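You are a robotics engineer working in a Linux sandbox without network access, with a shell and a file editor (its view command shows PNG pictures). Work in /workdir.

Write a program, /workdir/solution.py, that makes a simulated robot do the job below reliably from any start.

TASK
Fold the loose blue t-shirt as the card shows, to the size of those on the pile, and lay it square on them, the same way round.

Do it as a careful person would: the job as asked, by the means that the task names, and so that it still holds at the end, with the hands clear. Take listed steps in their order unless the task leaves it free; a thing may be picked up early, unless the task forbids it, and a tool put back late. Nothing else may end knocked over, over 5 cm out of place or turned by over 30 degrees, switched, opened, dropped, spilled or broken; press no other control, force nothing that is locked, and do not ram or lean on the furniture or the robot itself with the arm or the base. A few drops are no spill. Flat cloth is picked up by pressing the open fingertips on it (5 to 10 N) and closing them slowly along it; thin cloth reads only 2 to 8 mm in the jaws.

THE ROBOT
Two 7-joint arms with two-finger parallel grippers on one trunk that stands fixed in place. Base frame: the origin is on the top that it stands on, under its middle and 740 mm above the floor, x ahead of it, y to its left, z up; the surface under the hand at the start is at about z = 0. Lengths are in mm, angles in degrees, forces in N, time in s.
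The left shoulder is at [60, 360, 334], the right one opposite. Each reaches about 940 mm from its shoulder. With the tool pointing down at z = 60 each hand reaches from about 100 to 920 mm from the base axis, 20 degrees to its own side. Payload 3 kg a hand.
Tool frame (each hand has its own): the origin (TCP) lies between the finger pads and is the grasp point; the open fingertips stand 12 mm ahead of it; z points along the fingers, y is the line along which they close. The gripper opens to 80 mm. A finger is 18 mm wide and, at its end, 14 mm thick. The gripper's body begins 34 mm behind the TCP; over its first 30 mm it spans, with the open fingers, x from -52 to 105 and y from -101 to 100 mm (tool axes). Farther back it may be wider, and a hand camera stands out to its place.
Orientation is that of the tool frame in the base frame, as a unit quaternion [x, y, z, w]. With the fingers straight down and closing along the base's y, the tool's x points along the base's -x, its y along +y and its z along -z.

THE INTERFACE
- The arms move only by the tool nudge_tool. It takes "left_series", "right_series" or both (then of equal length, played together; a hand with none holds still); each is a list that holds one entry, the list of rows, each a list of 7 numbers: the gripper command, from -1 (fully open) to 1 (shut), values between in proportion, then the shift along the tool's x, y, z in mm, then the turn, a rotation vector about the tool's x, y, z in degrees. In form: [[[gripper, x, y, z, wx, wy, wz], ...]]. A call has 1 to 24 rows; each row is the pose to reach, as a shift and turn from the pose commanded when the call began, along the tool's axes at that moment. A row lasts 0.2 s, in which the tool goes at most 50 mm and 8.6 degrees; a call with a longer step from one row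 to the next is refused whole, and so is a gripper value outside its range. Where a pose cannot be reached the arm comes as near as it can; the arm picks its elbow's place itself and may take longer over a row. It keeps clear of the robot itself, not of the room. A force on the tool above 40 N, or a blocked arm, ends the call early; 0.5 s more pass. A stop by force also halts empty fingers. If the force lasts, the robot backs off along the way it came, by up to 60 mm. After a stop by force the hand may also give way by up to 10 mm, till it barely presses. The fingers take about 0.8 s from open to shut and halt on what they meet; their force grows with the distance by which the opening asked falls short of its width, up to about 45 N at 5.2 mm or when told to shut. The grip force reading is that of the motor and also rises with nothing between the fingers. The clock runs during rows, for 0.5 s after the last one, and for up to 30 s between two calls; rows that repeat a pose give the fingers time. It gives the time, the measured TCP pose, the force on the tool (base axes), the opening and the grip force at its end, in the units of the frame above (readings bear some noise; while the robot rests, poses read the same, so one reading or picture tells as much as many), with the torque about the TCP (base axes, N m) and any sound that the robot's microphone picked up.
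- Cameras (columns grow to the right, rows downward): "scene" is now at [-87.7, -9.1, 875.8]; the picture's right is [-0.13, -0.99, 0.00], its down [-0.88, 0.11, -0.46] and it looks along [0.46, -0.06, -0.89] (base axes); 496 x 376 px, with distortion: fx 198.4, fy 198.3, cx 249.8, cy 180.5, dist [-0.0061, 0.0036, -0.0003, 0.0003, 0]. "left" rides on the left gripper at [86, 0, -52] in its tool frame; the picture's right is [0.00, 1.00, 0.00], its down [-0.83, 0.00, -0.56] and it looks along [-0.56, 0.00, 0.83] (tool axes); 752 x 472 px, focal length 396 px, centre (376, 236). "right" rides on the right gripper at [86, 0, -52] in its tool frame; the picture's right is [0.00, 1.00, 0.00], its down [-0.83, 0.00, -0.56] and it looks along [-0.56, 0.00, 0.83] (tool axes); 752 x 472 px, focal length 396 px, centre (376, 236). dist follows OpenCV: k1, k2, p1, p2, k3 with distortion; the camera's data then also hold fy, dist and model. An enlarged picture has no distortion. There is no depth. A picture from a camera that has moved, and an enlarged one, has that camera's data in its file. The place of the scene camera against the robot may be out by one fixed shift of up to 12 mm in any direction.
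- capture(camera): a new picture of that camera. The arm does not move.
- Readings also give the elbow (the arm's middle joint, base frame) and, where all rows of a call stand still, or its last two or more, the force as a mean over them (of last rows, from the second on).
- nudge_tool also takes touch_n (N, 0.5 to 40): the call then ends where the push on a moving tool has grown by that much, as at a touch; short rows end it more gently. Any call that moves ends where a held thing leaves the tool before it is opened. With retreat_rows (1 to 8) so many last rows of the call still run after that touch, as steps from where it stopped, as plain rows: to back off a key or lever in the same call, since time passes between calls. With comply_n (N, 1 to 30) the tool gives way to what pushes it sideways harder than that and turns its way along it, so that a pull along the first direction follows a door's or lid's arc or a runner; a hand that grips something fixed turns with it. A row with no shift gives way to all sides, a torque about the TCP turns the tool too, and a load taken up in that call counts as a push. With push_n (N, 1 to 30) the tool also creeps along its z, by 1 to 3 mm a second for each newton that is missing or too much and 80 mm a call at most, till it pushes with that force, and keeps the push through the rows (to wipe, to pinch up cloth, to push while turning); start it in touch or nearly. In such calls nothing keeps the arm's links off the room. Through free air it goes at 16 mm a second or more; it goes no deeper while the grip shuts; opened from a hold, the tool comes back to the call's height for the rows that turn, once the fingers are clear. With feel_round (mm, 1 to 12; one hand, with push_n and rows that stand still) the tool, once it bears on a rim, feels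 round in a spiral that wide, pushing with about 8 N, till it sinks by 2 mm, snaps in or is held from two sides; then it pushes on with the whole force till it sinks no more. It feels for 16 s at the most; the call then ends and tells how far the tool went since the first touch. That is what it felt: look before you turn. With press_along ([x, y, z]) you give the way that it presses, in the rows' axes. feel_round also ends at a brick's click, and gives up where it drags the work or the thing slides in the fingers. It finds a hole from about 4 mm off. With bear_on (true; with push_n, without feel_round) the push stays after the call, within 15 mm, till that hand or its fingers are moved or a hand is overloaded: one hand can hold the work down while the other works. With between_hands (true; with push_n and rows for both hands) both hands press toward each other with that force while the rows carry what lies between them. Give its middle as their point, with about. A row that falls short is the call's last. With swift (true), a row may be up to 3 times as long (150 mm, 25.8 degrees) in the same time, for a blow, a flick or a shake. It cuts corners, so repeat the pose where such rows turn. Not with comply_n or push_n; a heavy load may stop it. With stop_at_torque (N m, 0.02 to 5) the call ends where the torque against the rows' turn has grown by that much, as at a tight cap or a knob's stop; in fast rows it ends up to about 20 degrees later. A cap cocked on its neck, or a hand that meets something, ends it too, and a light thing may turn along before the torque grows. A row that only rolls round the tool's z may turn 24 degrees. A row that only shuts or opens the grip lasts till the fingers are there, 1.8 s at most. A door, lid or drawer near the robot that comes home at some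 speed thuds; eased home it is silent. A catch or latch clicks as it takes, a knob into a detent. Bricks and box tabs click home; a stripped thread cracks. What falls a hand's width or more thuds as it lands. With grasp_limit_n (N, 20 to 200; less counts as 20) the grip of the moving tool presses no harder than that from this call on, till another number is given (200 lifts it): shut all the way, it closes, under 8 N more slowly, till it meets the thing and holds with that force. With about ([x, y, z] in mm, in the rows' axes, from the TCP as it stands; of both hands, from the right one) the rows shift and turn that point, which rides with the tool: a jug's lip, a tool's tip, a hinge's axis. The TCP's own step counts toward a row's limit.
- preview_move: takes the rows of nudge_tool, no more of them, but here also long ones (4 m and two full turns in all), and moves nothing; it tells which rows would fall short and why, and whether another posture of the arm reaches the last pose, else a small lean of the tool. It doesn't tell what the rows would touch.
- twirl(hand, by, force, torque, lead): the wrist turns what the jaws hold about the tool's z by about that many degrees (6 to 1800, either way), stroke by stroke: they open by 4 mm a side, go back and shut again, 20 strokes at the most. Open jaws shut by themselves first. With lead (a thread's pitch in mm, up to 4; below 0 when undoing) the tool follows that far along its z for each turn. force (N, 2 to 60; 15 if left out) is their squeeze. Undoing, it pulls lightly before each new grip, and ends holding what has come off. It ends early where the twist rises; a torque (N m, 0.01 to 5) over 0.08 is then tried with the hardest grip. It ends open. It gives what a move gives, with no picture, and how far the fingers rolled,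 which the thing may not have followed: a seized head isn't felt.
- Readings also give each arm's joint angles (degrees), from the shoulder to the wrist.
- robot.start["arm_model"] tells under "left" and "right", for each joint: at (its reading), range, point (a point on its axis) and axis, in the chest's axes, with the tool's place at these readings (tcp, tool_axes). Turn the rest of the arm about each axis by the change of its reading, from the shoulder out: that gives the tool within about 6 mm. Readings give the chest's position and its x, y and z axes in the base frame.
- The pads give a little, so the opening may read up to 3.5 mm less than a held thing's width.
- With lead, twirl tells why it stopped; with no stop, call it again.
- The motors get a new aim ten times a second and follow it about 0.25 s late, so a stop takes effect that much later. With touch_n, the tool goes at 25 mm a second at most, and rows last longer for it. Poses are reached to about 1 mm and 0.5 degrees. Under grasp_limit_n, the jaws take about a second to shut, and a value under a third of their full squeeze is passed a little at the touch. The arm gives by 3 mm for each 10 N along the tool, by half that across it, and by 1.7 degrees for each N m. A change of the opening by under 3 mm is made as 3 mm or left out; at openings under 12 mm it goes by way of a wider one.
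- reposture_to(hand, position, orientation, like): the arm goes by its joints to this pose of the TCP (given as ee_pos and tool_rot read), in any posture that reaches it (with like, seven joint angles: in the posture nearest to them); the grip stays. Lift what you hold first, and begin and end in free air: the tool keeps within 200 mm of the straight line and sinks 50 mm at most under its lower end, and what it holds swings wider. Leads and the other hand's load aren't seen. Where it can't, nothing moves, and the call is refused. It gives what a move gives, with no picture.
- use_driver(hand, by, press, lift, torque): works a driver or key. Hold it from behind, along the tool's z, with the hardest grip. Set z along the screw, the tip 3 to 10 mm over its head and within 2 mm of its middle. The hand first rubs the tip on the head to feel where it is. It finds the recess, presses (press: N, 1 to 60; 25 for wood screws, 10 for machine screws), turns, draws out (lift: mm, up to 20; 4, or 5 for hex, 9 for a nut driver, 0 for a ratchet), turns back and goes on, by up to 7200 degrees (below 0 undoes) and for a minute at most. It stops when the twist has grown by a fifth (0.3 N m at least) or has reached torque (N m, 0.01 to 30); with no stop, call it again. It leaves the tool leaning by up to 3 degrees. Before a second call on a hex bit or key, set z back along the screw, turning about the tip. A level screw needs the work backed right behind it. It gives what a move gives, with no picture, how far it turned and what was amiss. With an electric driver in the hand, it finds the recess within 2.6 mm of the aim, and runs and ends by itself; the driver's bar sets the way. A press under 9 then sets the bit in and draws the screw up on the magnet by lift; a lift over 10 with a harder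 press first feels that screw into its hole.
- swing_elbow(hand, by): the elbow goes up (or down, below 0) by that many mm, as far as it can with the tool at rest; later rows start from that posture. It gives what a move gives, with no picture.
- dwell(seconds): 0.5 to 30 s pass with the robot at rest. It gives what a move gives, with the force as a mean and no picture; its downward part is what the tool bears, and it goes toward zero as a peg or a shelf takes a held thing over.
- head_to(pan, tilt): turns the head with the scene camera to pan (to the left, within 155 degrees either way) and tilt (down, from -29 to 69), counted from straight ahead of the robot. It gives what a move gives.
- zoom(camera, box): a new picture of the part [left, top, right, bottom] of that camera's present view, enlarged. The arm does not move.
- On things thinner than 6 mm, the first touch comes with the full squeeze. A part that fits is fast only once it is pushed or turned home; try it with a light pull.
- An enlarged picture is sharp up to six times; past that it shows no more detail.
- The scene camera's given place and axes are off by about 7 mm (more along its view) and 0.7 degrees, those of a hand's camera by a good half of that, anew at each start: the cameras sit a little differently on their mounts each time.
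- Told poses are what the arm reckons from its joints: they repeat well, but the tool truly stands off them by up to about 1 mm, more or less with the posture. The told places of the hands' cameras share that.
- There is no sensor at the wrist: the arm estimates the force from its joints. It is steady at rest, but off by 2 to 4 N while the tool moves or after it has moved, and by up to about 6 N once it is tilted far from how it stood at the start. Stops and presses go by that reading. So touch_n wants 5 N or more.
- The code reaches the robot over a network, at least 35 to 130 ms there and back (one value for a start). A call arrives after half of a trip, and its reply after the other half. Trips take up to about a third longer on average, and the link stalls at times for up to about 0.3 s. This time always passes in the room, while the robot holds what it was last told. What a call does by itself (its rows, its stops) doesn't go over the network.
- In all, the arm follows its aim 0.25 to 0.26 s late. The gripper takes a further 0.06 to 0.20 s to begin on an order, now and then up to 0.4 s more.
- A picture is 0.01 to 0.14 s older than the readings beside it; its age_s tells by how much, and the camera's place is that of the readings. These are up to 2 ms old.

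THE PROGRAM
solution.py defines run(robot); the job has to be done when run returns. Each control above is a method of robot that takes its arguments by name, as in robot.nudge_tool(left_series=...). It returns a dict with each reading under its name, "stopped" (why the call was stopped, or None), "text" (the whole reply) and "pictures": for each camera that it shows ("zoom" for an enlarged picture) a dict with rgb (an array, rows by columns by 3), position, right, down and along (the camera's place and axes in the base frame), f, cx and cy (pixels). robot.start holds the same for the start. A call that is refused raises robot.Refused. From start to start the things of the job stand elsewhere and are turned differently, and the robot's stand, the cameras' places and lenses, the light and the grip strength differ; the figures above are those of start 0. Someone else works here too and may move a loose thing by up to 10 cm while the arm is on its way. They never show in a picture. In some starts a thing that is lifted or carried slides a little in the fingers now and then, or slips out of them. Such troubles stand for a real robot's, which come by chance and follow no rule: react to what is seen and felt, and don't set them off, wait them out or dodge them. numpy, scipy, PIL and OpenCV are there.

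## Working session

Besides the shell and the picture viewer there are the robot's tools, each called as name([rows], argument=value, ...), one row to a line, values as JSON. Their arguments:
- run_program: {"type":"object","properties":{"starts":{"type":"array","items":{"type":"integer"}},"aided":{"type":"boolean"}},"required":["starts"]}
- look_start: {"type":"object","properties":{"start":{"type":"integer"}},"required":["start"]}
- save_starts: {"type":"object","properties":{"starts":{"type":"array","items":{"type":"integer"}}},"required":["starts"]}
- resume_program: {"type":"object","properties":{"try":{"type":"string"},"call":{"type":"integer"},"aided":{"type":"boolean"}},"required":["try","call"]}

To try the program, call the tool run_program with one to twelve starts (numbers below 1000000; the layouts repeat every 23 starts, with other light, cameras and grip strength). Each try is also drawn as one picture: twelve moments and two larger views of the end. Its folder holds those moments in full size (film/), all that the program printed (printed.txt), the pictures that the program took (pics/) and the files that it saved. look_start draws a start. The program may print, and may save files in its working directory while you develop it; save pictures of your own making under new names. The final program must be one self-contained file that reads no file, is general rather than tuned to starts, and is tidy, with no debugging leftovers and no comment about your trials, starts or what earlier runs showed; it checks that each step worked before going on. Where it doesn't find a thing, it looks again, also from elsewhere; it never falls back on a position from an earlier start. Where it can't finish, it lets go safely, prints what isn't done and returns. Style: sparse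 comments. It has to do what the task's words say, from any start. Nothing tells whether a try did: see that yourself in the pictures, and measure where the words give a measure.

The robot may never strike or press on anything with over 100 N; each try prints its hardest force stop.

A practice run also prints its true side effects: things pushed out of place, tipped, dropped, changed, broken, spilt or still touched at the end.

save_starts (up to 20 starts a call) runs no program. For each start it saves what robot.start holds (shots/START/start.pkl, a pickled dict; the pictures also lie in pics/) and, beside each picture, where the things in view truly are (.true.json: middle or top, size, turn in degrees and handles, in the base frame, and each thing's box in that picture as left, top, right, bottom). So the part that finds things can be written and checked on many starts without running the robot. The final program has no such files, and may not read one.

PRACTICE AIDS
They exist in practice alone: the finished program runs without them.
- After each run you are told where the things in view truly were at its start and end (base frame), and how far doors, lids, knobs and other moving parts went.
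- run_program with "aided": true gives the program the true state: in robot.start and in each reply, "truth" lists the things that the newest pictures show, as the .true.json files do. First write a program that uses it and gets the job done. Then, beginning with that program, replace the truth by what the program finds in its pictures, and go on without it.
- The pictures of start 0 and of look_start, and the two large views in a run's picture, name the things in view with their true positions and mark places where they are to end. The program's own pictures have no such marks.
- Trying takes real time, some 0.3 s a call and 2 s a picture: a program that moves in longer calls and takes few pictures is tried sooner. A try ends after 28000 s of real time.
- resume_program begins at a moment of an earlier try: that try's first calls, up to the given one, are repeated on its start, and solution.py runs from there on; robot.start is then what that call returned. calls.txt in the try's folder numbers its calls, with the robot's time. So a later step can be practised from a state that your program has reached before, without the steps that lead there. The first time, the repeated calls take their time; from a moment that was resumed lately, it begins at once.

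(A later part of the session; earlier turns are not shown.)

run_program(starts=[69,72,78,81,87,76,80,75,79,71,88,83], aided=true)

```text
start 69: the program ran to its end; ended at 296 s after 177 calls; force stops 0; side effects: none; picture: runs/060_start69/film.png
truly, at the start (base frame, mm): blue t-shirt middle [185.0, -132.0, 26.0], its own corners (two of the hem, then the upper outer ends) [[127.0, -147.0, 6.0], [159.0, -104.0, 2.0], [190.0, -166.0, 1.0], [203.0, 13.0, 7.0]], the middle of its top edge [229.0, -99.0, 2.0], 21% lying open; folding card middle [467.0, -567.0, 133.0], turned -100.0 degrees
truly, at the end (base frame, mm): blue t-shirt middle [21.0, -607.0, 74.0], its own corners (two of the hem, then the upper outer ends) [[156.0, -600.0, 38.0], [137.0, -672.0, 62.0], [-30.0, -650.0, 71.0], [-16.0, -544.0, 72.0]], the middle of its top edge [127.0, -608.0, 70.0], 27% lying open

start 72: the program ran to its end; ended at 287 s after 160 calls; force stops 0; side effects: none; picture: runs/060_start72/film.png
truly, at the start (base frame, mm): blue t-shirt middle [170.0, -114.0, 26.0], its own corners (two of the hem, then the upper outer ends) [[118.0, -143.0, 6.0], [140.0, -94.0, 2.0], [184.0, -147.0, 1.0], [155.0, 31.0, 7.0]], the middle of its top edge [207.0, -72.0, 2.0], 20% lying open; folded blue t-shirt middle [145.0, -583.0, 52.0], turned -103.0 degrees; folded blue t-shirt middle [153.0, -595.0, 31.0], turned -101.0 degrees; folded blue t-shirt middle [148.0, -587.0, 10.0], turned -104.0 degrees; folding card middle [517.0, -724.0, 133.0], turned -96.0 degrees
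truly, at the end (base frame, mm): blue t-shirt middle [136.0, -580.0, 75.0], its own corners (two of the hem, then the upper outer ends) [[269.0, -544.0, 73.0], [255.0, -641.0, 79.0], [90.0, -632.0, 71.0], [95.0, -493.0, 78.0]], the middle of its top edge [237.0, -628.0, 74.0], 29% lying open; folded blue t-shirt middle [145.0, -584.0, 52.0], turned -103.0 degrees

start 78: the program ran to its end; ended at 265 s after 146 calls; force stops 0; side effects: none; picture: runs/060_start78/film.png
truly, at the start (base frame, mm): blue t-shirt middle [191.0, -107.0, 26.0], its own corners (two of the hem, then the upper outer ends) [[138.0, -133.0, 6.0], [161.0, -85.0, 2.0], [203.0, -139.0, 1.0], [181.0, 39.0, 7.0]], the middle of its top edge [229.0, -66.0, 2.0], 21% lying open; folding card middle [499.0, -550.0, 133.0], turned -104.0 degrees
truly, at the end (base frame, mm): blue t-shirt middle [29.0, -628.0, 75.0], its own corners (two of the hem, then the upper outer ends) [[173.0, -612.0, 66.0], [150.0, -685.0, 73.0], [-33.0, -680.0, 79.0], [-3.0, -545.0, 71.0]], the middle of its top edge [121.0, -663.0, 68.0], 28% lying open; folded blue t-shirt middle [32.0, -621.0, 52.0], turned -96.0 degrees

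start 81: the program ran to its end; ended at 371 s after 203 calls; force stops 0; side effects: none; picture: runs/060_start81/film.png
truly, at the start (base frame, mm): blue t-shirt middle [196.0, -117.0, 26.0], its own corners (two of the hem, then the upper outer ends) [[137.0, -122.0, 6.0], [176.0, -86.0, 2.0], [195.0, -152.0, 1.0], [239.0, 23.0, 7.0]], the middle of its top edge [246.0, -93.0, 2.0], 20% lying open; folding card middle [428.0, -698.0, 133.0], turned -110.0 degrees
truly, at the end (base frame, mm): blue t-shirt middle [41.0, -653.0, 74.0], its own corners (two of the hem, then the upper outer ends) [[180.0, -656.0, 70.0], [158.0, -736.0, 72.0], [-16.0, -706.0, 72.0], [6.0, -577.0, 71.0]], the middle of its top edge [135.0, -693.0, 68.0], 29% lying open; folded blue t-shirt middle [52.0, -650.0, 52.0], turned -109.0 degrees

start 87: the program ran to its end; ended at 251 s after 147 calls; force stops 1, the hardest at 40 N; side effects: none; picture: runs/060_start87/film.png
truly, at the start (base frame, mm): blue t-shirt middle [189.0, -113.0, 26.0], its own corners (two of the hem, then the upper outer ends) [[137.0, -143.0, 6.0], [157.0, -93.0, 2.0], [203.0, -145.0, 1.0], [169.0, 31.0, 7.0]], the middle of its top edge [224.0, -70.0, 2.0], 20% lying open; folding card middle [524.0, -536.0, 133.0], turned -99.0 degrees
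truly, at the end (base frame, mm): blue t-shirt middle [62.0, -596.0, 74.0], its own corners (two of the hem, then the upper outer ends) [[187.0, -566.0, 68.0], [184.0, -633.0, 79.0], [19.0, -694.0, 70.0], [25.0, -516.0, 72.0]], the middle of its top edge [171.0, -606.0, 77.0], 27% lying open; folded blue t-shirt middle [63.0, -584.0, 52.0], turned -86.0 degrees

start 76: the program ran to its end; ended at 524 s after 243 calls; force stops 0; side effects: none; picture: runs/060_start76/film.png
truly, at the start (base frame, mm): blue t-shirt middle [217.0, -97.0, 26.0], its own corners (two of the hem, then the upper outer ends) [[157.0, -95.0, 6.0], [201.0, -64.0, 2.0], [212.0, -132.0, 1.0], [277.0, 36.0, 7.0]], the middle of its top edge [269.0, -79.0, 2.0], 20% lying open; folding card middle [458.0, -596.0, 133.0], turned -72.0 degrees
truly, at the end (base frame, mm): blue t-shirt middle [552.0, -1.0, 6.0], its own corners (two of the hem, then the upper outer ends) [[329.0, 155.0, 7.0], [360.0, -176.0, 2.0], [635.0, -245.0, 12.0], [633.0, 263.0, 12.0]], the middle of its top edge [526.0, 9.0, 6.0], 68% lying open; folding card middle [458.0, -596.0, 133.0], turned -72.0 degrees

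start 80: the program ran to its end; ended at 259 s after 143 calls; force stops 0; side effects: none; picture: runs/060_start80/film.png
truly, at the start (base frame, mm): blue t-shirt middle [181.0, -12.0, 26.0], its own corners (two of the hem, then the upper outer ends) [[133.0, -46.0, 6.0], [148.0, 5.0, 2.0], [198.0, -42.0, 1.0], [148.0, 130.0, 7.0]], the middle of its top edge [212.0, 34.0, 2.0], 20% lying open; folding card middle [478.0, -441.0, 133.0], turned -94.0 degrees; folded blue t-shirt middle [121.0, -580.0, 52.0], turned -103.0 degrees
truly, at the end (base frame, mm): blue t-shirt middle [110.0, -573.0, 74.0], its own corners (two of the hem, then the upper outer ends) [[246.0, -564.0, 72.0], [228.0, -651.0, 78.0], [43.0, -632.0, 73.0], [96.0, -474.0, 74.0]], the middle of its top edge [201.0, -615.0, 68.0], 30% lying open; folded blue t-shirt middle [121.0, -580.0, 52.0], turned -103.0 degrees

start 75: the program ran to its end; ended at 318 s after 187 calls; force stops 0; side effects: none; picture: runs/060_start75/film.png
truly, at the start (base frame, mm): blue t-shirt middle [225.0, -174.0, 26.0], its own corners (two of the hem, then the upper outer ends) [[166.0, -184.0, 6.0], [202.0, -144.0, 2.0], [227.0, -209.0, 1.0], [255.0, -31.0, 7.0]], the middle of its top edge [272.0, -145.0, 2.0], 20% lying open; folding card middle [481.0, -546.0, 133.0], turned -95.0 degrees; folded blue t-shirt middle [186.0, -565.0, 52.0], turned -97.0 degrees; folded blue t-shirt middle [195.0, -572.0, 31.0], turned -96.0 degrees; folded blue t-shirt middle [190.0, -568.0, 10.0], turned -98.0 degrees
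truly, at the end (base frame, mm): blue t-shirt middle [172.0, -565.0, 76.0], its own corners (two of the hem, then the upper outer ends) [[301.0, -535.0, 78.0], [301.0, -609.0, 80.0], [149.0, -619.0, 81.0], [136.0, -502.0, 71.0]], the middle of its top edge [280.0, -597.0, 80.0], 27% lying open; folded blue t-shirt middle [186.0, -565.0, 52.0], turned -97.0 degrees

start 79: the program ran to its end; ended at 264 s after 162 calls; force stops 0; side effects: none; picture: runs/060_start79/film.png
truly, at the start (base frame, mm): blue t-shirt middle [167.0, -121.0, 26.0], its own corners (two of the hem, then the upper outer ends) [[113.0, -146.0, 6.0], [137.0, -98.0, 2.0], [178.0, -154.0, 1.0], [159.0, 25.0, 7.0]], the middle of its top edge [205.0, -81.0, 2.0], 20% lying open; folded blue t-shirt middle [262.0, -539.0, 52.0], turned -75.0 degrees; folding card middle [598.0, -687.0, 133.0], turned -92.0 degrees; folded blue t-shirt middle [274.0, -533.0, 31.0], turned -74.0 degrees; folded blue t-shirt middle [267.0, -530.0, 10.0], turned -77.0 degrees
truly, at the end (base frame, mm): blue t-shirt middle [255.0, -540.0, 75.0], its own corners (two of the hem, then the upper outer ends) [[374.0, -460.0, 74.0], [390.0, -536.0, 74.0], [239.0, -601.0, 71.0], [180.0, -470.0, 71.0]], the middle of its top edge [362.0, -528.0, 69.0], 28% lying open; folded blue t-shirt middle [262.0, -539.0, 52.0], turned -75.0 degrees

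start 71: the program ran to its end; ended at 342 s after 203 calls; force stops 0; side effects: none; picture: runs/060_start71/film.png
truly, at the start (base frame, mm): blue t-shirt middle [161.0, -129.0, 26.0], its own corners (two of the hem, then the upper outer ends) [[120.0, -173.0, 6.0], [126.0, -119.0, 2.0], [184.0, -156.0, 1.0], [101.0, 4.0, 7.0]], the middle of its top edge [183.0, -78.0, 2.0], 20% lying open; folding card middle [561.0, -699.0, 133.0], turned -85.0 degrees; folded blue t-shirt middle [195.0, -602.0, 52.0], turned -115.0 degrees; folded blue t-shirt middle [203.0, -606.0, 31.0], turned -114.0 degrees
truly, at the end (base frame, mm): blue t-shirt middle [177.0, -593.0, 75.0], its own corners (two of the hem, then the upper outer ends) [[330.0, -600.0, 79.0], [277.0, -688.0, 76.0], [107.0, -640.0, 70.0], [170.0, -479.0, 76.0]], the middle of its top edge [274.0, -642.0, 68.0], 28% lying open; folded blue t-shirt middle [195.0, -602.0, 52.0], turned -115.0 degrees

start 88: the program ran to its end; ended at 312 s after 186 calls; force stops 0; side effects: none; picture: runs/060_start88/film.png
truly, at the start (base frame, mm): blue t-shirt middle [181.0, -107.0, 26.0], its own corners (two of the hem, then the upper outer ends) [[121.0, -110.0, 6.0], [162.0, -75.0, 2.0], [178.0, -142.0, 1.0], [229.0, 31.0, 7.0]], the middle of its top edge [231.0, -85.0, 2.0], 20% lying open; folding card middle [572.0, -538.0, 133.0], turned -95.0 degrees; folded blue t-shirt middle [155.0, -707.0, 52.0], turned -71.0 degrees
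truly, at the end (base frame, mm): blue t-shirt middle [154.0, -724.0, 75.0], its own corners (two of the hem, then the upper outer ends) [[272.0, -636.0, 70.0], [289.0, -729.0, 76.0], [135.0, -777.0, 76.0], [90.0, -681.0, 71.0]], the middle of its top edge [260.0, -694.0, 68.0], 28% lying open; folded blue t-shirt middle [155.0, -707.0, 52.0], turned -71.0 degrees

start 83: the program ran to its end; ended at 314 s after 176 calls; force stops 0; side effects: none; picture: runs/060_start83/film.png
truly, at the start (base frame, mm): blue t-shirt middle [190.0, -53.0, 26.0], its own corners (two of the hem, then the upper outer ends) [[131.0, -60.0, 6.0], [169.0, -22.0, 2.0], [190.0, -88.0, 1.0], [230.0, 88.0, 7.0]], the middle of its top edge [239.0, -27.0, 2.0], 21% lying open; folding card middle [530.0, -482.0, 133.0], turned -78.0 degrees; folded blue t-shirt middle [185.0, -584.0, 52.0], turned -77.0 degrees
truly, at the end (base frame, mm): blue t-shirt middle [186.0, -593.0, 75.0], its own corners (two of the hem, then the upper outer ends) [[307.0, -536.0, 66.0], [319.0, -602.0, 71.0], [177.0, -640.0, 72.0], [108.0, -523.0, 81.0]], the middle of its top edge [293.0, -576.0, 68.0], 27% lying open; folded blue t-shirt middle [185.0, -584.0, 52.0], turned -77.0 degrees
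```

```bash
cd /workdir; cat dev/core.py dev/job.py
```

```text
import itertools

import numpy as np
import cv2
from scipy import ndimage as ndi
from scipy.optimize import least_squares
from scipy.spatial.transform import Rotation as Rot

HANDS = ("left", "right")
SIDE = {"left": 1, "right": -1}
FOOT = {"left": np.array([60.0, 360.0]), "right": np.array([60.0, -360.0])}
OPEN, SHUT = -1.0, 1.0
SWING = 6


def unit(v):
    return np.asarray(v, float) / max(np.linalg.norm(v), 1e-9)


def perp(u):
    return np.array([-u[1], u[0]])


def heading(v):
    return float(np.degrees(np.arctan2(v[1], v[0])))


def along(deg):
    return np.array([np.cos(np.radians(deg)), np.sin(np.radians(deg))])


def wrap(a, period=360.0):
    return (a + period / 2) % period - period / 2


def at(p, z):
    return np.array([p[0], p[1], z], float)


def dist(a, b):
    return float(np.linalg.norm(np.asarray(a, float) - b))


def jaws(mm):
    return 1 - mm / 40.0


def ori(yaw=0.0, lean=0.0, roll=0.0):
    """Fingers down, closing across the heading yaw; their tips lean toward it and roll to its left."""
    return Rot.from_euler("ZYX", np.stack(np.broadcast_arrays(yaw, 180 - np.asarray(lean), -np.asarray(roll)), -1), degrees=True)


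class Trouble(Exception):
    """A step did not work; the job looks again and goes on from what it sees."""


class Arms:
    """Moves the hands. An aim is (x, y, z, yaw, lean, roll, grip); a waypoint is (place, turn, grip), where None keeps a value."""

    def __init__(self, robot):
        self.robot, self.now = robot, robot.start
        self.aim = {h: np.r_[self.measured(h), np.clip(jaws(self.width(h)), -1, 1)] for h in HANDS}
        for h in HANDS:  # DEV
            if self.width(h) < 25 and self.now[h + "_gripper_force"] > 2: self.aim[h][6] = SHUT  # DEV

    def measured(self, h):
        yaw, pitch, roll = (Rot.from_quat(self.now[h + "_tool_rot"]) * ori().inv()).as_euler("ZYX", degrees=True)
        joints = self.now[h + "_joint angles"]
        wound = SIDE[h] * (joints[6] - joints[0])
        return np.r_[self.now[h + "_ee_pos"], wound + wrap(yaw - wound), -pitch, roll]

    def pos(self, h):
        return self.aim[h][:3].copy()

    def turn(self, h):
        return self.aim[h][3:5].copy()

    def width(self, h):
        return self.now[h + "_grip_width"]

    def holds(self, h):
        return self.aim[h][6] == SHUT and 0.9 < self.width(h) < 40

    def series(self, h, rows):
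        back = ori(*self.aim[h][3:6]).inv()
        turns = (back * ori(*rows[:, 3:6].T)).as_rotvec(degrees=True)
        return [np.c_[rows[:, 6], back.apply(rows[:, :3] - self.pos(h)), turns].tolist()]

    def play(self, rows, **options):
        """Runs each hand's rows of aims; True if all were reached."""
        for first in range(0, max(map(len, rows.values())), 24):
            part = {h: r[first:first + 24] for h, r in rows.items()}
            self.now = self.robot.nudge_tool(**{h + "_series": self.series(h, r) for h, r in part.items()}, **options)
            stop = self.now["stopped"]
            short = "out of reach" in self.now["text"]
            reached = not stop
            self.aim.update({h: r[-1].copy() for h, r in part.items()})
            trace(self, part, options)  # DEV
            for h, aim in self.aim.items():
                pose = self.measured(h)
                if dist(pose[:3], aim[:3]) > 12 or dist(wrap(pose[3:] - aim[3:6]), 0) > 6 or "now the measured one" in (stop or ""):
                    aim[:6], reached = pose, False
                elif (stop or short) and h in part:
                    reached = reached and dist(pose[:3], aim[:3]) < 5
                    aim[:3] = pose[:3]
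            if not reached:
                return False
        return True

    def rows(self, ways, step=48.0):
        """Rows that take the hands through their waypoints together."""
        ways = {h: [way] if isinstance(way, tuple) else way for h, way in ways.items()}
        rows = {h: [self.aim[h]] for h in ways}
        for i in range(max(map(len, ways.values()))):
            goals = {h: rows[h][-1].copy() for h in ways}
            for h, way in ways.items():
                for part, value in zip((slice(0, 3), slice(3, 5), 6), way[min(i, len(way) - 1)]):
                    if value is not None:
                        goals[h][part] = value
                goals[h][5] = 0
            legs = [goals[h] - rows[h][-1] for h in ways]
            n = int(np.ceil(max(max(dist(d[:3], 0) / step, (dist(d[3:5], 0) + abs(d[5])) / 8.3, 1) for d in legs)))
            for h in ways:
                leg = np.linspace(rows[h][-1], goals[h], n + 1)[1:]
                leg[:, 6] = goals[h][6]
                rows[h] += list(leg)
        return {h: np.array(r[1:]) for h, r in rows.items()}

    def move(self, ways, step=48.0, rest=0, smooth=False, **options):
        """A smooth move is averaged over one swing of the hanging shirt, which leaves that still."""
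        rows = {h: np.vstack([r] + [r[-1]] * rest) for h, r in self.rows(ways, step).items()}
        if smooth:
            for h, r in rows.items():
                padded = np.vstack([self.aim[h]] * (SWING - 1) + [r] + [r[-1]] * (SWING - 1))
                rows[h] = np.array([np.r_[padded[i:i + SWING, :6].mean(0), r[-1, 6]] for i in range(len(r) + SWING - 1)])
        return self.play(rows, **options)

    def go(self, ways, **options):
        if not self.move(ways, **options):
            raise Trouble("a move fell short")

    def posture(self, h, p, turn):
        """Joint angles from which the elbow stays upright as the arm swings in to its work."""
        inward = -SIDE[h] * heading(np.asarray(p[:2]) - FOOT[h])
        twist = np.clip(0.5 * (inward - 30), -20, 10)
        return [inward - twist, -15, twist, 130, 0, 65, inward + SIDE[h] * turn[0]]

    def upright(self, hands):
        """Turns each elbow back, a little to its own side, while the hand stays."""
        for h in hands:
            joints = np.array(self.now[h + "_joint angles"])
            twist = joints[2] - 8
            if abs(twist) > 14:
                self.reposture(h, self.pos(h), self.turn(h), joints + [twist * np.cos(np.radians(joints[1])), 0, -twist, 0, 0, 0, 0])

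    def reposture(self, h, p, turn, like):
        """Takes a hand to a pose by its joints, in the posture nearest to like; True if it got there."""
        for _ in range(2):
            try:
                self.now = self.robot.reposture_to(hand=h, position=[float(v) for v in p], orientation=ori(*turn).as_quat().tolist(),
                                                   like=[float(v) for v in like])
            except self.robot.Refused:
                log("  REFUSED reposture", h, p, np.array(turn), traceback.format_exc()[-60:])  # DEV
                return False
            open("trace.txt", "a").write(f"{self.now['t']} repost {h} {self.now[h + '_ee_pos']} q{[round(v) for v in self.now[h + '_joint angles']]} {self.now['stopped']}\n")  # DEV
            if self.now["stopped"]: log(self.now["t"], "STOP repost", self.now["stopped"][:90])  # DEV
            self.aim[h][:6] = self.measured(h)
            if dist(self.pos(h), p) < 5:
                self.aim[h][:6] = np.r_[p, turn, 0]
                return True
        return False


# Top views are maps of the table: far side up, the robot's left on the left.
MAP_X, MAP_Y, CELL, MAP_SHAPE = 800.0, 700.0, 2.0, (470, 820)


def map_xy(rows, cols):
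    return np.stack([MAP_X - np.asarray(rows) * CELL, MAP_Y - np.asarray(cols) * CELL], -1)


def map_px(p):
    p = np.asarray(p, float)
    return np.stack([MAP_Y - p[..., 1], MAP_X - p[..., 0]], -1) / CELL


MAP = map_xy(*np.indices(MAP_SHAPE))


def points(mask):
    return map_xy(*np.nonzero(mask))


def project(pic, p):
    d = np.asarray(p, float) - pic["position"]
    depth = np.maximum(d @ pic["along"], 1e-3)
    return np.stack([pic["f"] * (d @ pic["right"]) / depth + pic["cx"] - 0.5,
                     pic.get("fy", pic["f"]) * (d @ pic["down"]) / depth + pic["cy"] - 0.5], -1)


def top_view(pic, z=3.0, image=None):
    uv = project(pic, np.dstack([MAP, np.full(MAP_SHAPE, z)])).astype(np.float32)
    return cv2.remap(np.asarray(pic["rgb"]) if image is None else image, uv, None, cv2.INTER_LINEAR)


def warmth(rgb, dark=12):
    f = cv2.GaussianBlur(rgb.astype(np.float32), (0, 0), 0.7)
    return (f[..., 0] - f[..., 2]) / (f[..., 0] + f[..., 2] + dark)


def largest(mask):
    labels, n = ndi.label(mask)
    return labels == 1 + np.argmax(ndi.sum(mask, labels, range(1, n + 1))) if n else mask


def hull(mask):
    filled = np.zeros(mask.shape, np.uint8)
    if mask.any():
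        cv2.fillConvexPoly(filled, cv2.convexHull(cv2.findNonZero(mask.astype(np.uint8))), 1)
    return filled > 0


class Spot:
    """A place on the cloth's edge and the way out of the cloth there; a corner also has the way to its tip."""

    def __init__(self, p, out, tip=None, inset=12.0, opening=36.0, thick=2.4):
        self.seen = self.p = np.array(p, float)
        self.out, self.inset, self.opening, self.thick = unit(out), inset, opening, thick
        self.tip = None if tip is None else unit(tip)
        self.aside = np.zeros(2) if tip is None else 22 * (self.tip - self.out * (self.tip @ self.out))
        self.hover, self.shift, self.limit = np.zeros(2), np.zeros(2), np.inf

    def middle(self):
        """Where the fingers go; beyond the limit in x they keep farther from the tip."""
        p = self.p - self.inset * self.out - self.aside
        return p - unit(self.aside) * max(p[0] - self.limit, 0)

    def above(self, z=100):
        return at(self.middle() + self.hover, self.thick + z)


def near_yaw(yaw, play=(10, 20, 30)):
    """Yaws round a wanted one, each with its cost."""
    return {yaw + d: 1.2 * abs(d) for d in (0, *play, *np.negative(play))}


def either_way(h, p, out, play=(15, 30, 45)):
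    """The yaws with which a hand at p closes about along out."""
    mid = heading(p - FOOT[h]) - 30 * SIDE[h]
    return {mid + wrap(yaw - mid): cost for s in (90, -90) for yaw, cost in near_yaw(heading(out) + s, play).items()}


def pair(x, y, z, span, down=0.0):
    half = perp(along(down)) * span / 2
    return {"left": at((x, y) + half, z), "right": at((x, y) - half, z)}


class Hands(Arms):
    """Looking at the shirt, pinching it and carrying it."""

    def __init__(self, robot):
        super().__init__(robot)
        self.room = self.top = self.shape = None
        self.pads = {h: [PADS] + [find_pads(p) for c, p in robot.start["pictures"].items() if c == h] for h in HANDS}

    def withdraw(self, hands):
        """Brings empty hands up, away from the wall and to their own side, without turning them."""
        near, far = sorted(HANDS, key=lambda h: self.pos(h)[0])
        gap = self.pos(far) - self.pos(near)
        if len(hands) == 2 and gap[0] > 200 and SIDE[far] * gap[1] < 200 and self.pos(far)[2] < 300:
            x, y, z = self.pos(near)
            self.move({near: [([x, y, max(z, 70)], None, OPEN), ([max(x, 325), SIDE[near] * 150, max(z, 90)],)]})
        ways = {}
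        for h in hands:
            x, y, z = self.pos(h)
            if z < 370 or x > self.room.wall - 200:
                aside = [np.clip(x, 300, self.room.wall - 260), SIDE[h] * max(SIDE[h] * y, 130), max(z, 380)]
                ways[h] = [([min(x, self.room.wall - 75), y, max(z, 110)],), (aside, None, OPEN)]
        if ways:
            self.move(ways)

    def station(self, places):
        """Brings empty hands to (place, turn), in a natural posture."""
        self.withdraw(places)
        plain = {h: (*place, OPEN) for h, place in places.items() if abs(self.now[h + "_joint angles"][4]) < 125}
        if plain:
            self.move(plain, rest=1)
        for h, (goal, turn) in places.items():
            like = self.posture(h, goal, turn)
            astray = abs(self.now[h + "_joint angles"][2] - like[2]) > 12 or dist(self.aim[h][:5], np.r_[goal, turn]) > 5
            if astray and not self.reposture(h, goal, turn, like):
                clear = [350, 250 * SIDE[h], 400]
                self.reposture(h, clear, (0, 0), self.posture(h, clear, (0, 0)))
                self.move({h: (goal, turn, OPEN)}, rest=1)

    def picture(self, h):
        reply = self.robot.capture(camera=h)
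        self.reply = reply  # DEV
        pic = reply["pictures"][h]
        if self.width(h) > 78:
            self.pads[h].append(find_pads(pic))
        pic = remounted(pic, np.median(self.pads[h], 0))
        self.pic = pic  # DEV
        return pic

    def see(self, pic, z=3.0):
        """Finds the loose shirt in a picture; False if it is not there or runs out of it."""
        self.top = top_view(pic, z)
        mask = ndi.binary_fill_holes(largest(blue(self.top) & self.room.free))
        self.shape = Shape(mask)
        shown = top_view(pic, z, np.ones(np.shape(pic["rgb"])[:2], np.uint8)) > 0
        return self.shape.area > 12000 and shown[ndi.binary_dilation(mask, iterations=3)].all()

    def look(self, tag="", near=False):
        far = self.room.wall - 290
        for x, y in [(far, 70), (340, 70), (340, -90), (far, 240)][near:]:
            self.station({"left": ([x, y, 620], (0, -27)), "right": ([360, -420, 430], (0, 0))})
            whole = self.see(self.picture("left"))
            keep(self, tag)  # DEV
            if whole:
                return
        if self.shape.area < 12000:
            raise Trouble("the shirt is not to be seen")

    def approach(self, h, spot, yaws, leans):
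        turn, margin = self.room.turn(h, [spot.above(12), spot.above()], yaws, leans)
        log("  take", h, spot.middle(), np.array(turn), margin)  # DEV
        if margin < -8:
            raise Trouble("the cloth is out of reach")
        return turn

    def take(self, spots, yaws, leans=LEANS, via=None):
        """Pinches the cloth's edge at one spot for each hand, after a close look at it."""
        turns = {h: self.approach(h, s, yaws[h], leans) for h, s in spots.items()}
        ways = {h: [(s.above(240) if via is None else via, turns[h], jaws(s.opening)), (s.above(),)] for h, s in spots.items()}
        if len(spots) == 2 and (spots["left"].p - spots["right"].p)[1] < 100:
            first = max(HANDS, key=lambda h: spots[h].p[0])
            if first == "right":
                self.go({"left": ([330, 260, 420], (0, 0))})
            self.go({first: ways.pop(first)})
        self.go(ways, rest=1)
        self.upright(spots)
        self.grasp(spots, leans)

    def grasp(self, spots, leans):
        """Looks closely from above the spots and pinches them, a little deeper after a miss."""
        for attempt in range(3):
            if attempt:
                self.go({h: [(None, None, jaws(s.opening)), (self.pos(h) + [0, 0, 30],), (s.above(),)] for h, s in spots.items()}, rest=1)
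            for h, s in spots.items():
                self.aim_at(h, s)
                s.inset += 8 * (attempt > 0)
            self.pinch(spots, {h: self.approach(h, s, {self.turn(h)[0]: 0}, leans) for h, s in spots.items()})
            spots = {h: s for h, s in spots.items() if not self.holds(h)}
            if not spots:
                return
        raise Trouble("the cloth is not in the fingers")

    def pinch(self, spots, turns):
        low = {h: 12 * np.cos(np.radians(t[1])) + 9 * abs(np.sin(np.radians(t[1]))) + spots[h].thick - 1.6 for h, t in turns.items()}
        self.go({h: (at(s.middle(), low[h] + 22), turns[h]) for h, s in spots.items()})
        down = {h: [(at(s.middle(), low[h] + z),) for z in (10, 5, 0)] for h, s in spots.items()}
        if not self.move(down, touch_n=16):
            for h in spots:
                if self.now[h + "_wrist_force"][2] < 10:
                    self.move({h: down[h][-1]}, step=5, touch_n=12)
        self.go({h: (None, None, SHUT) for h in spots}, rest=1)
        log("  pinch", self.now["t"], {h: (self.now[h + "_ee_pos"], self.width(h), self.now[h + "_wrist_force"][2]) for h in spots})  # DEV

    def aim_at(self, h, s):
        """Moves a spot to where the hand's own camera shows it."""
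        top = top_view(self.picture(h), s.thick)
        close = Shape(blue(top))
        s.shift = self.shape.shift(close.mask, (warmth(top) > 0.1) & ~hull(largest(close.mask)), s.seen)
        p = close.edge(s.seen + s.shift, s.out) if s.tip is None else close.tip(s.seen + s.shift, s.tip, 30)
        log("  fine", h, s.shift, None if p is None else p - s.seen)  # DEV
        if p is None or dist(p, s.seen) > 45:
            raise Trouble("the cloth is not where it was")
        s.p = p

    def lift(self, hands, z):
        ways = {h: [(self.pos(h) + [0, 0, 8],), (at(self.pos(h), z),)] for h in hands}
        if not self.move(ways):
            self.go(ways, step=15)
        self.holding(hands)

    def holding(self, hands):
        if not all(map(self.holds, hands)):
            raise Trouble("the cloth is not in the fingers")

    def carry(self, path, yaws, leans=LEANS, **options):
        """Moves the hands through places {hand: place}, each with the yaw given for it and the lean that it needs or has."""
        ways = {h: [] for h in path[0]}
        for places, yaw in zip(path, yaws if isinstance(yaws, list) else [yaws] * len(path)):
            for h in ways:
                turn, margin = self.room.turn(h, [places[h]], {yaw[h]: 0}, leans or [self.turn(h)[1]])
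                if margin < 5: log("  tight", h, places[h], np.array(turn), margin)  # DEV
                ways[h].append((places[h], turn))
        self.go(ways, **options)
        self.holding(ways)

    def let_go(self, hands=HANDS, comb=(0, 0)):
        self.go({h: [(None, None, jaws(26)), (self.pos(h) + at(comb, 2),), (self.pos(h) + at(comb, 45),)] for h in hands})

    def set_down(self):
        """After a mishap: lays down what a hand still holds and opens both."""
        held = [h for h in HANDS if self.holds(h)]
        high = [h for h in held if self.pos(h)[2] > 120]
        if len(held) == 1 and high:
            h, other = HANDS[::SIDE[held[0]]]
            self.station({other: ([360, -420 * SIDE[h], 430], (0, 0))})
            self.move({h: [([380, -20 * SIDE[h], self.pos(h)[2]], (0, 0)), ([400, 60 + 160 * SIDE[h], 40],)]})
        elif high:
            x = np.mean([self.pos(h)[0] for h in held])
            self.move({h: (at(self.pos(h) + [np.clip(x, 330, 520) - x, 0, 0], 60),) for h in held})
        self.move({h: [(None, None, jaws(40)), (self.pos(h) + [0, 0, 50 * (self.pos(h)[2] < 200)],)] for h in HANDS})
```

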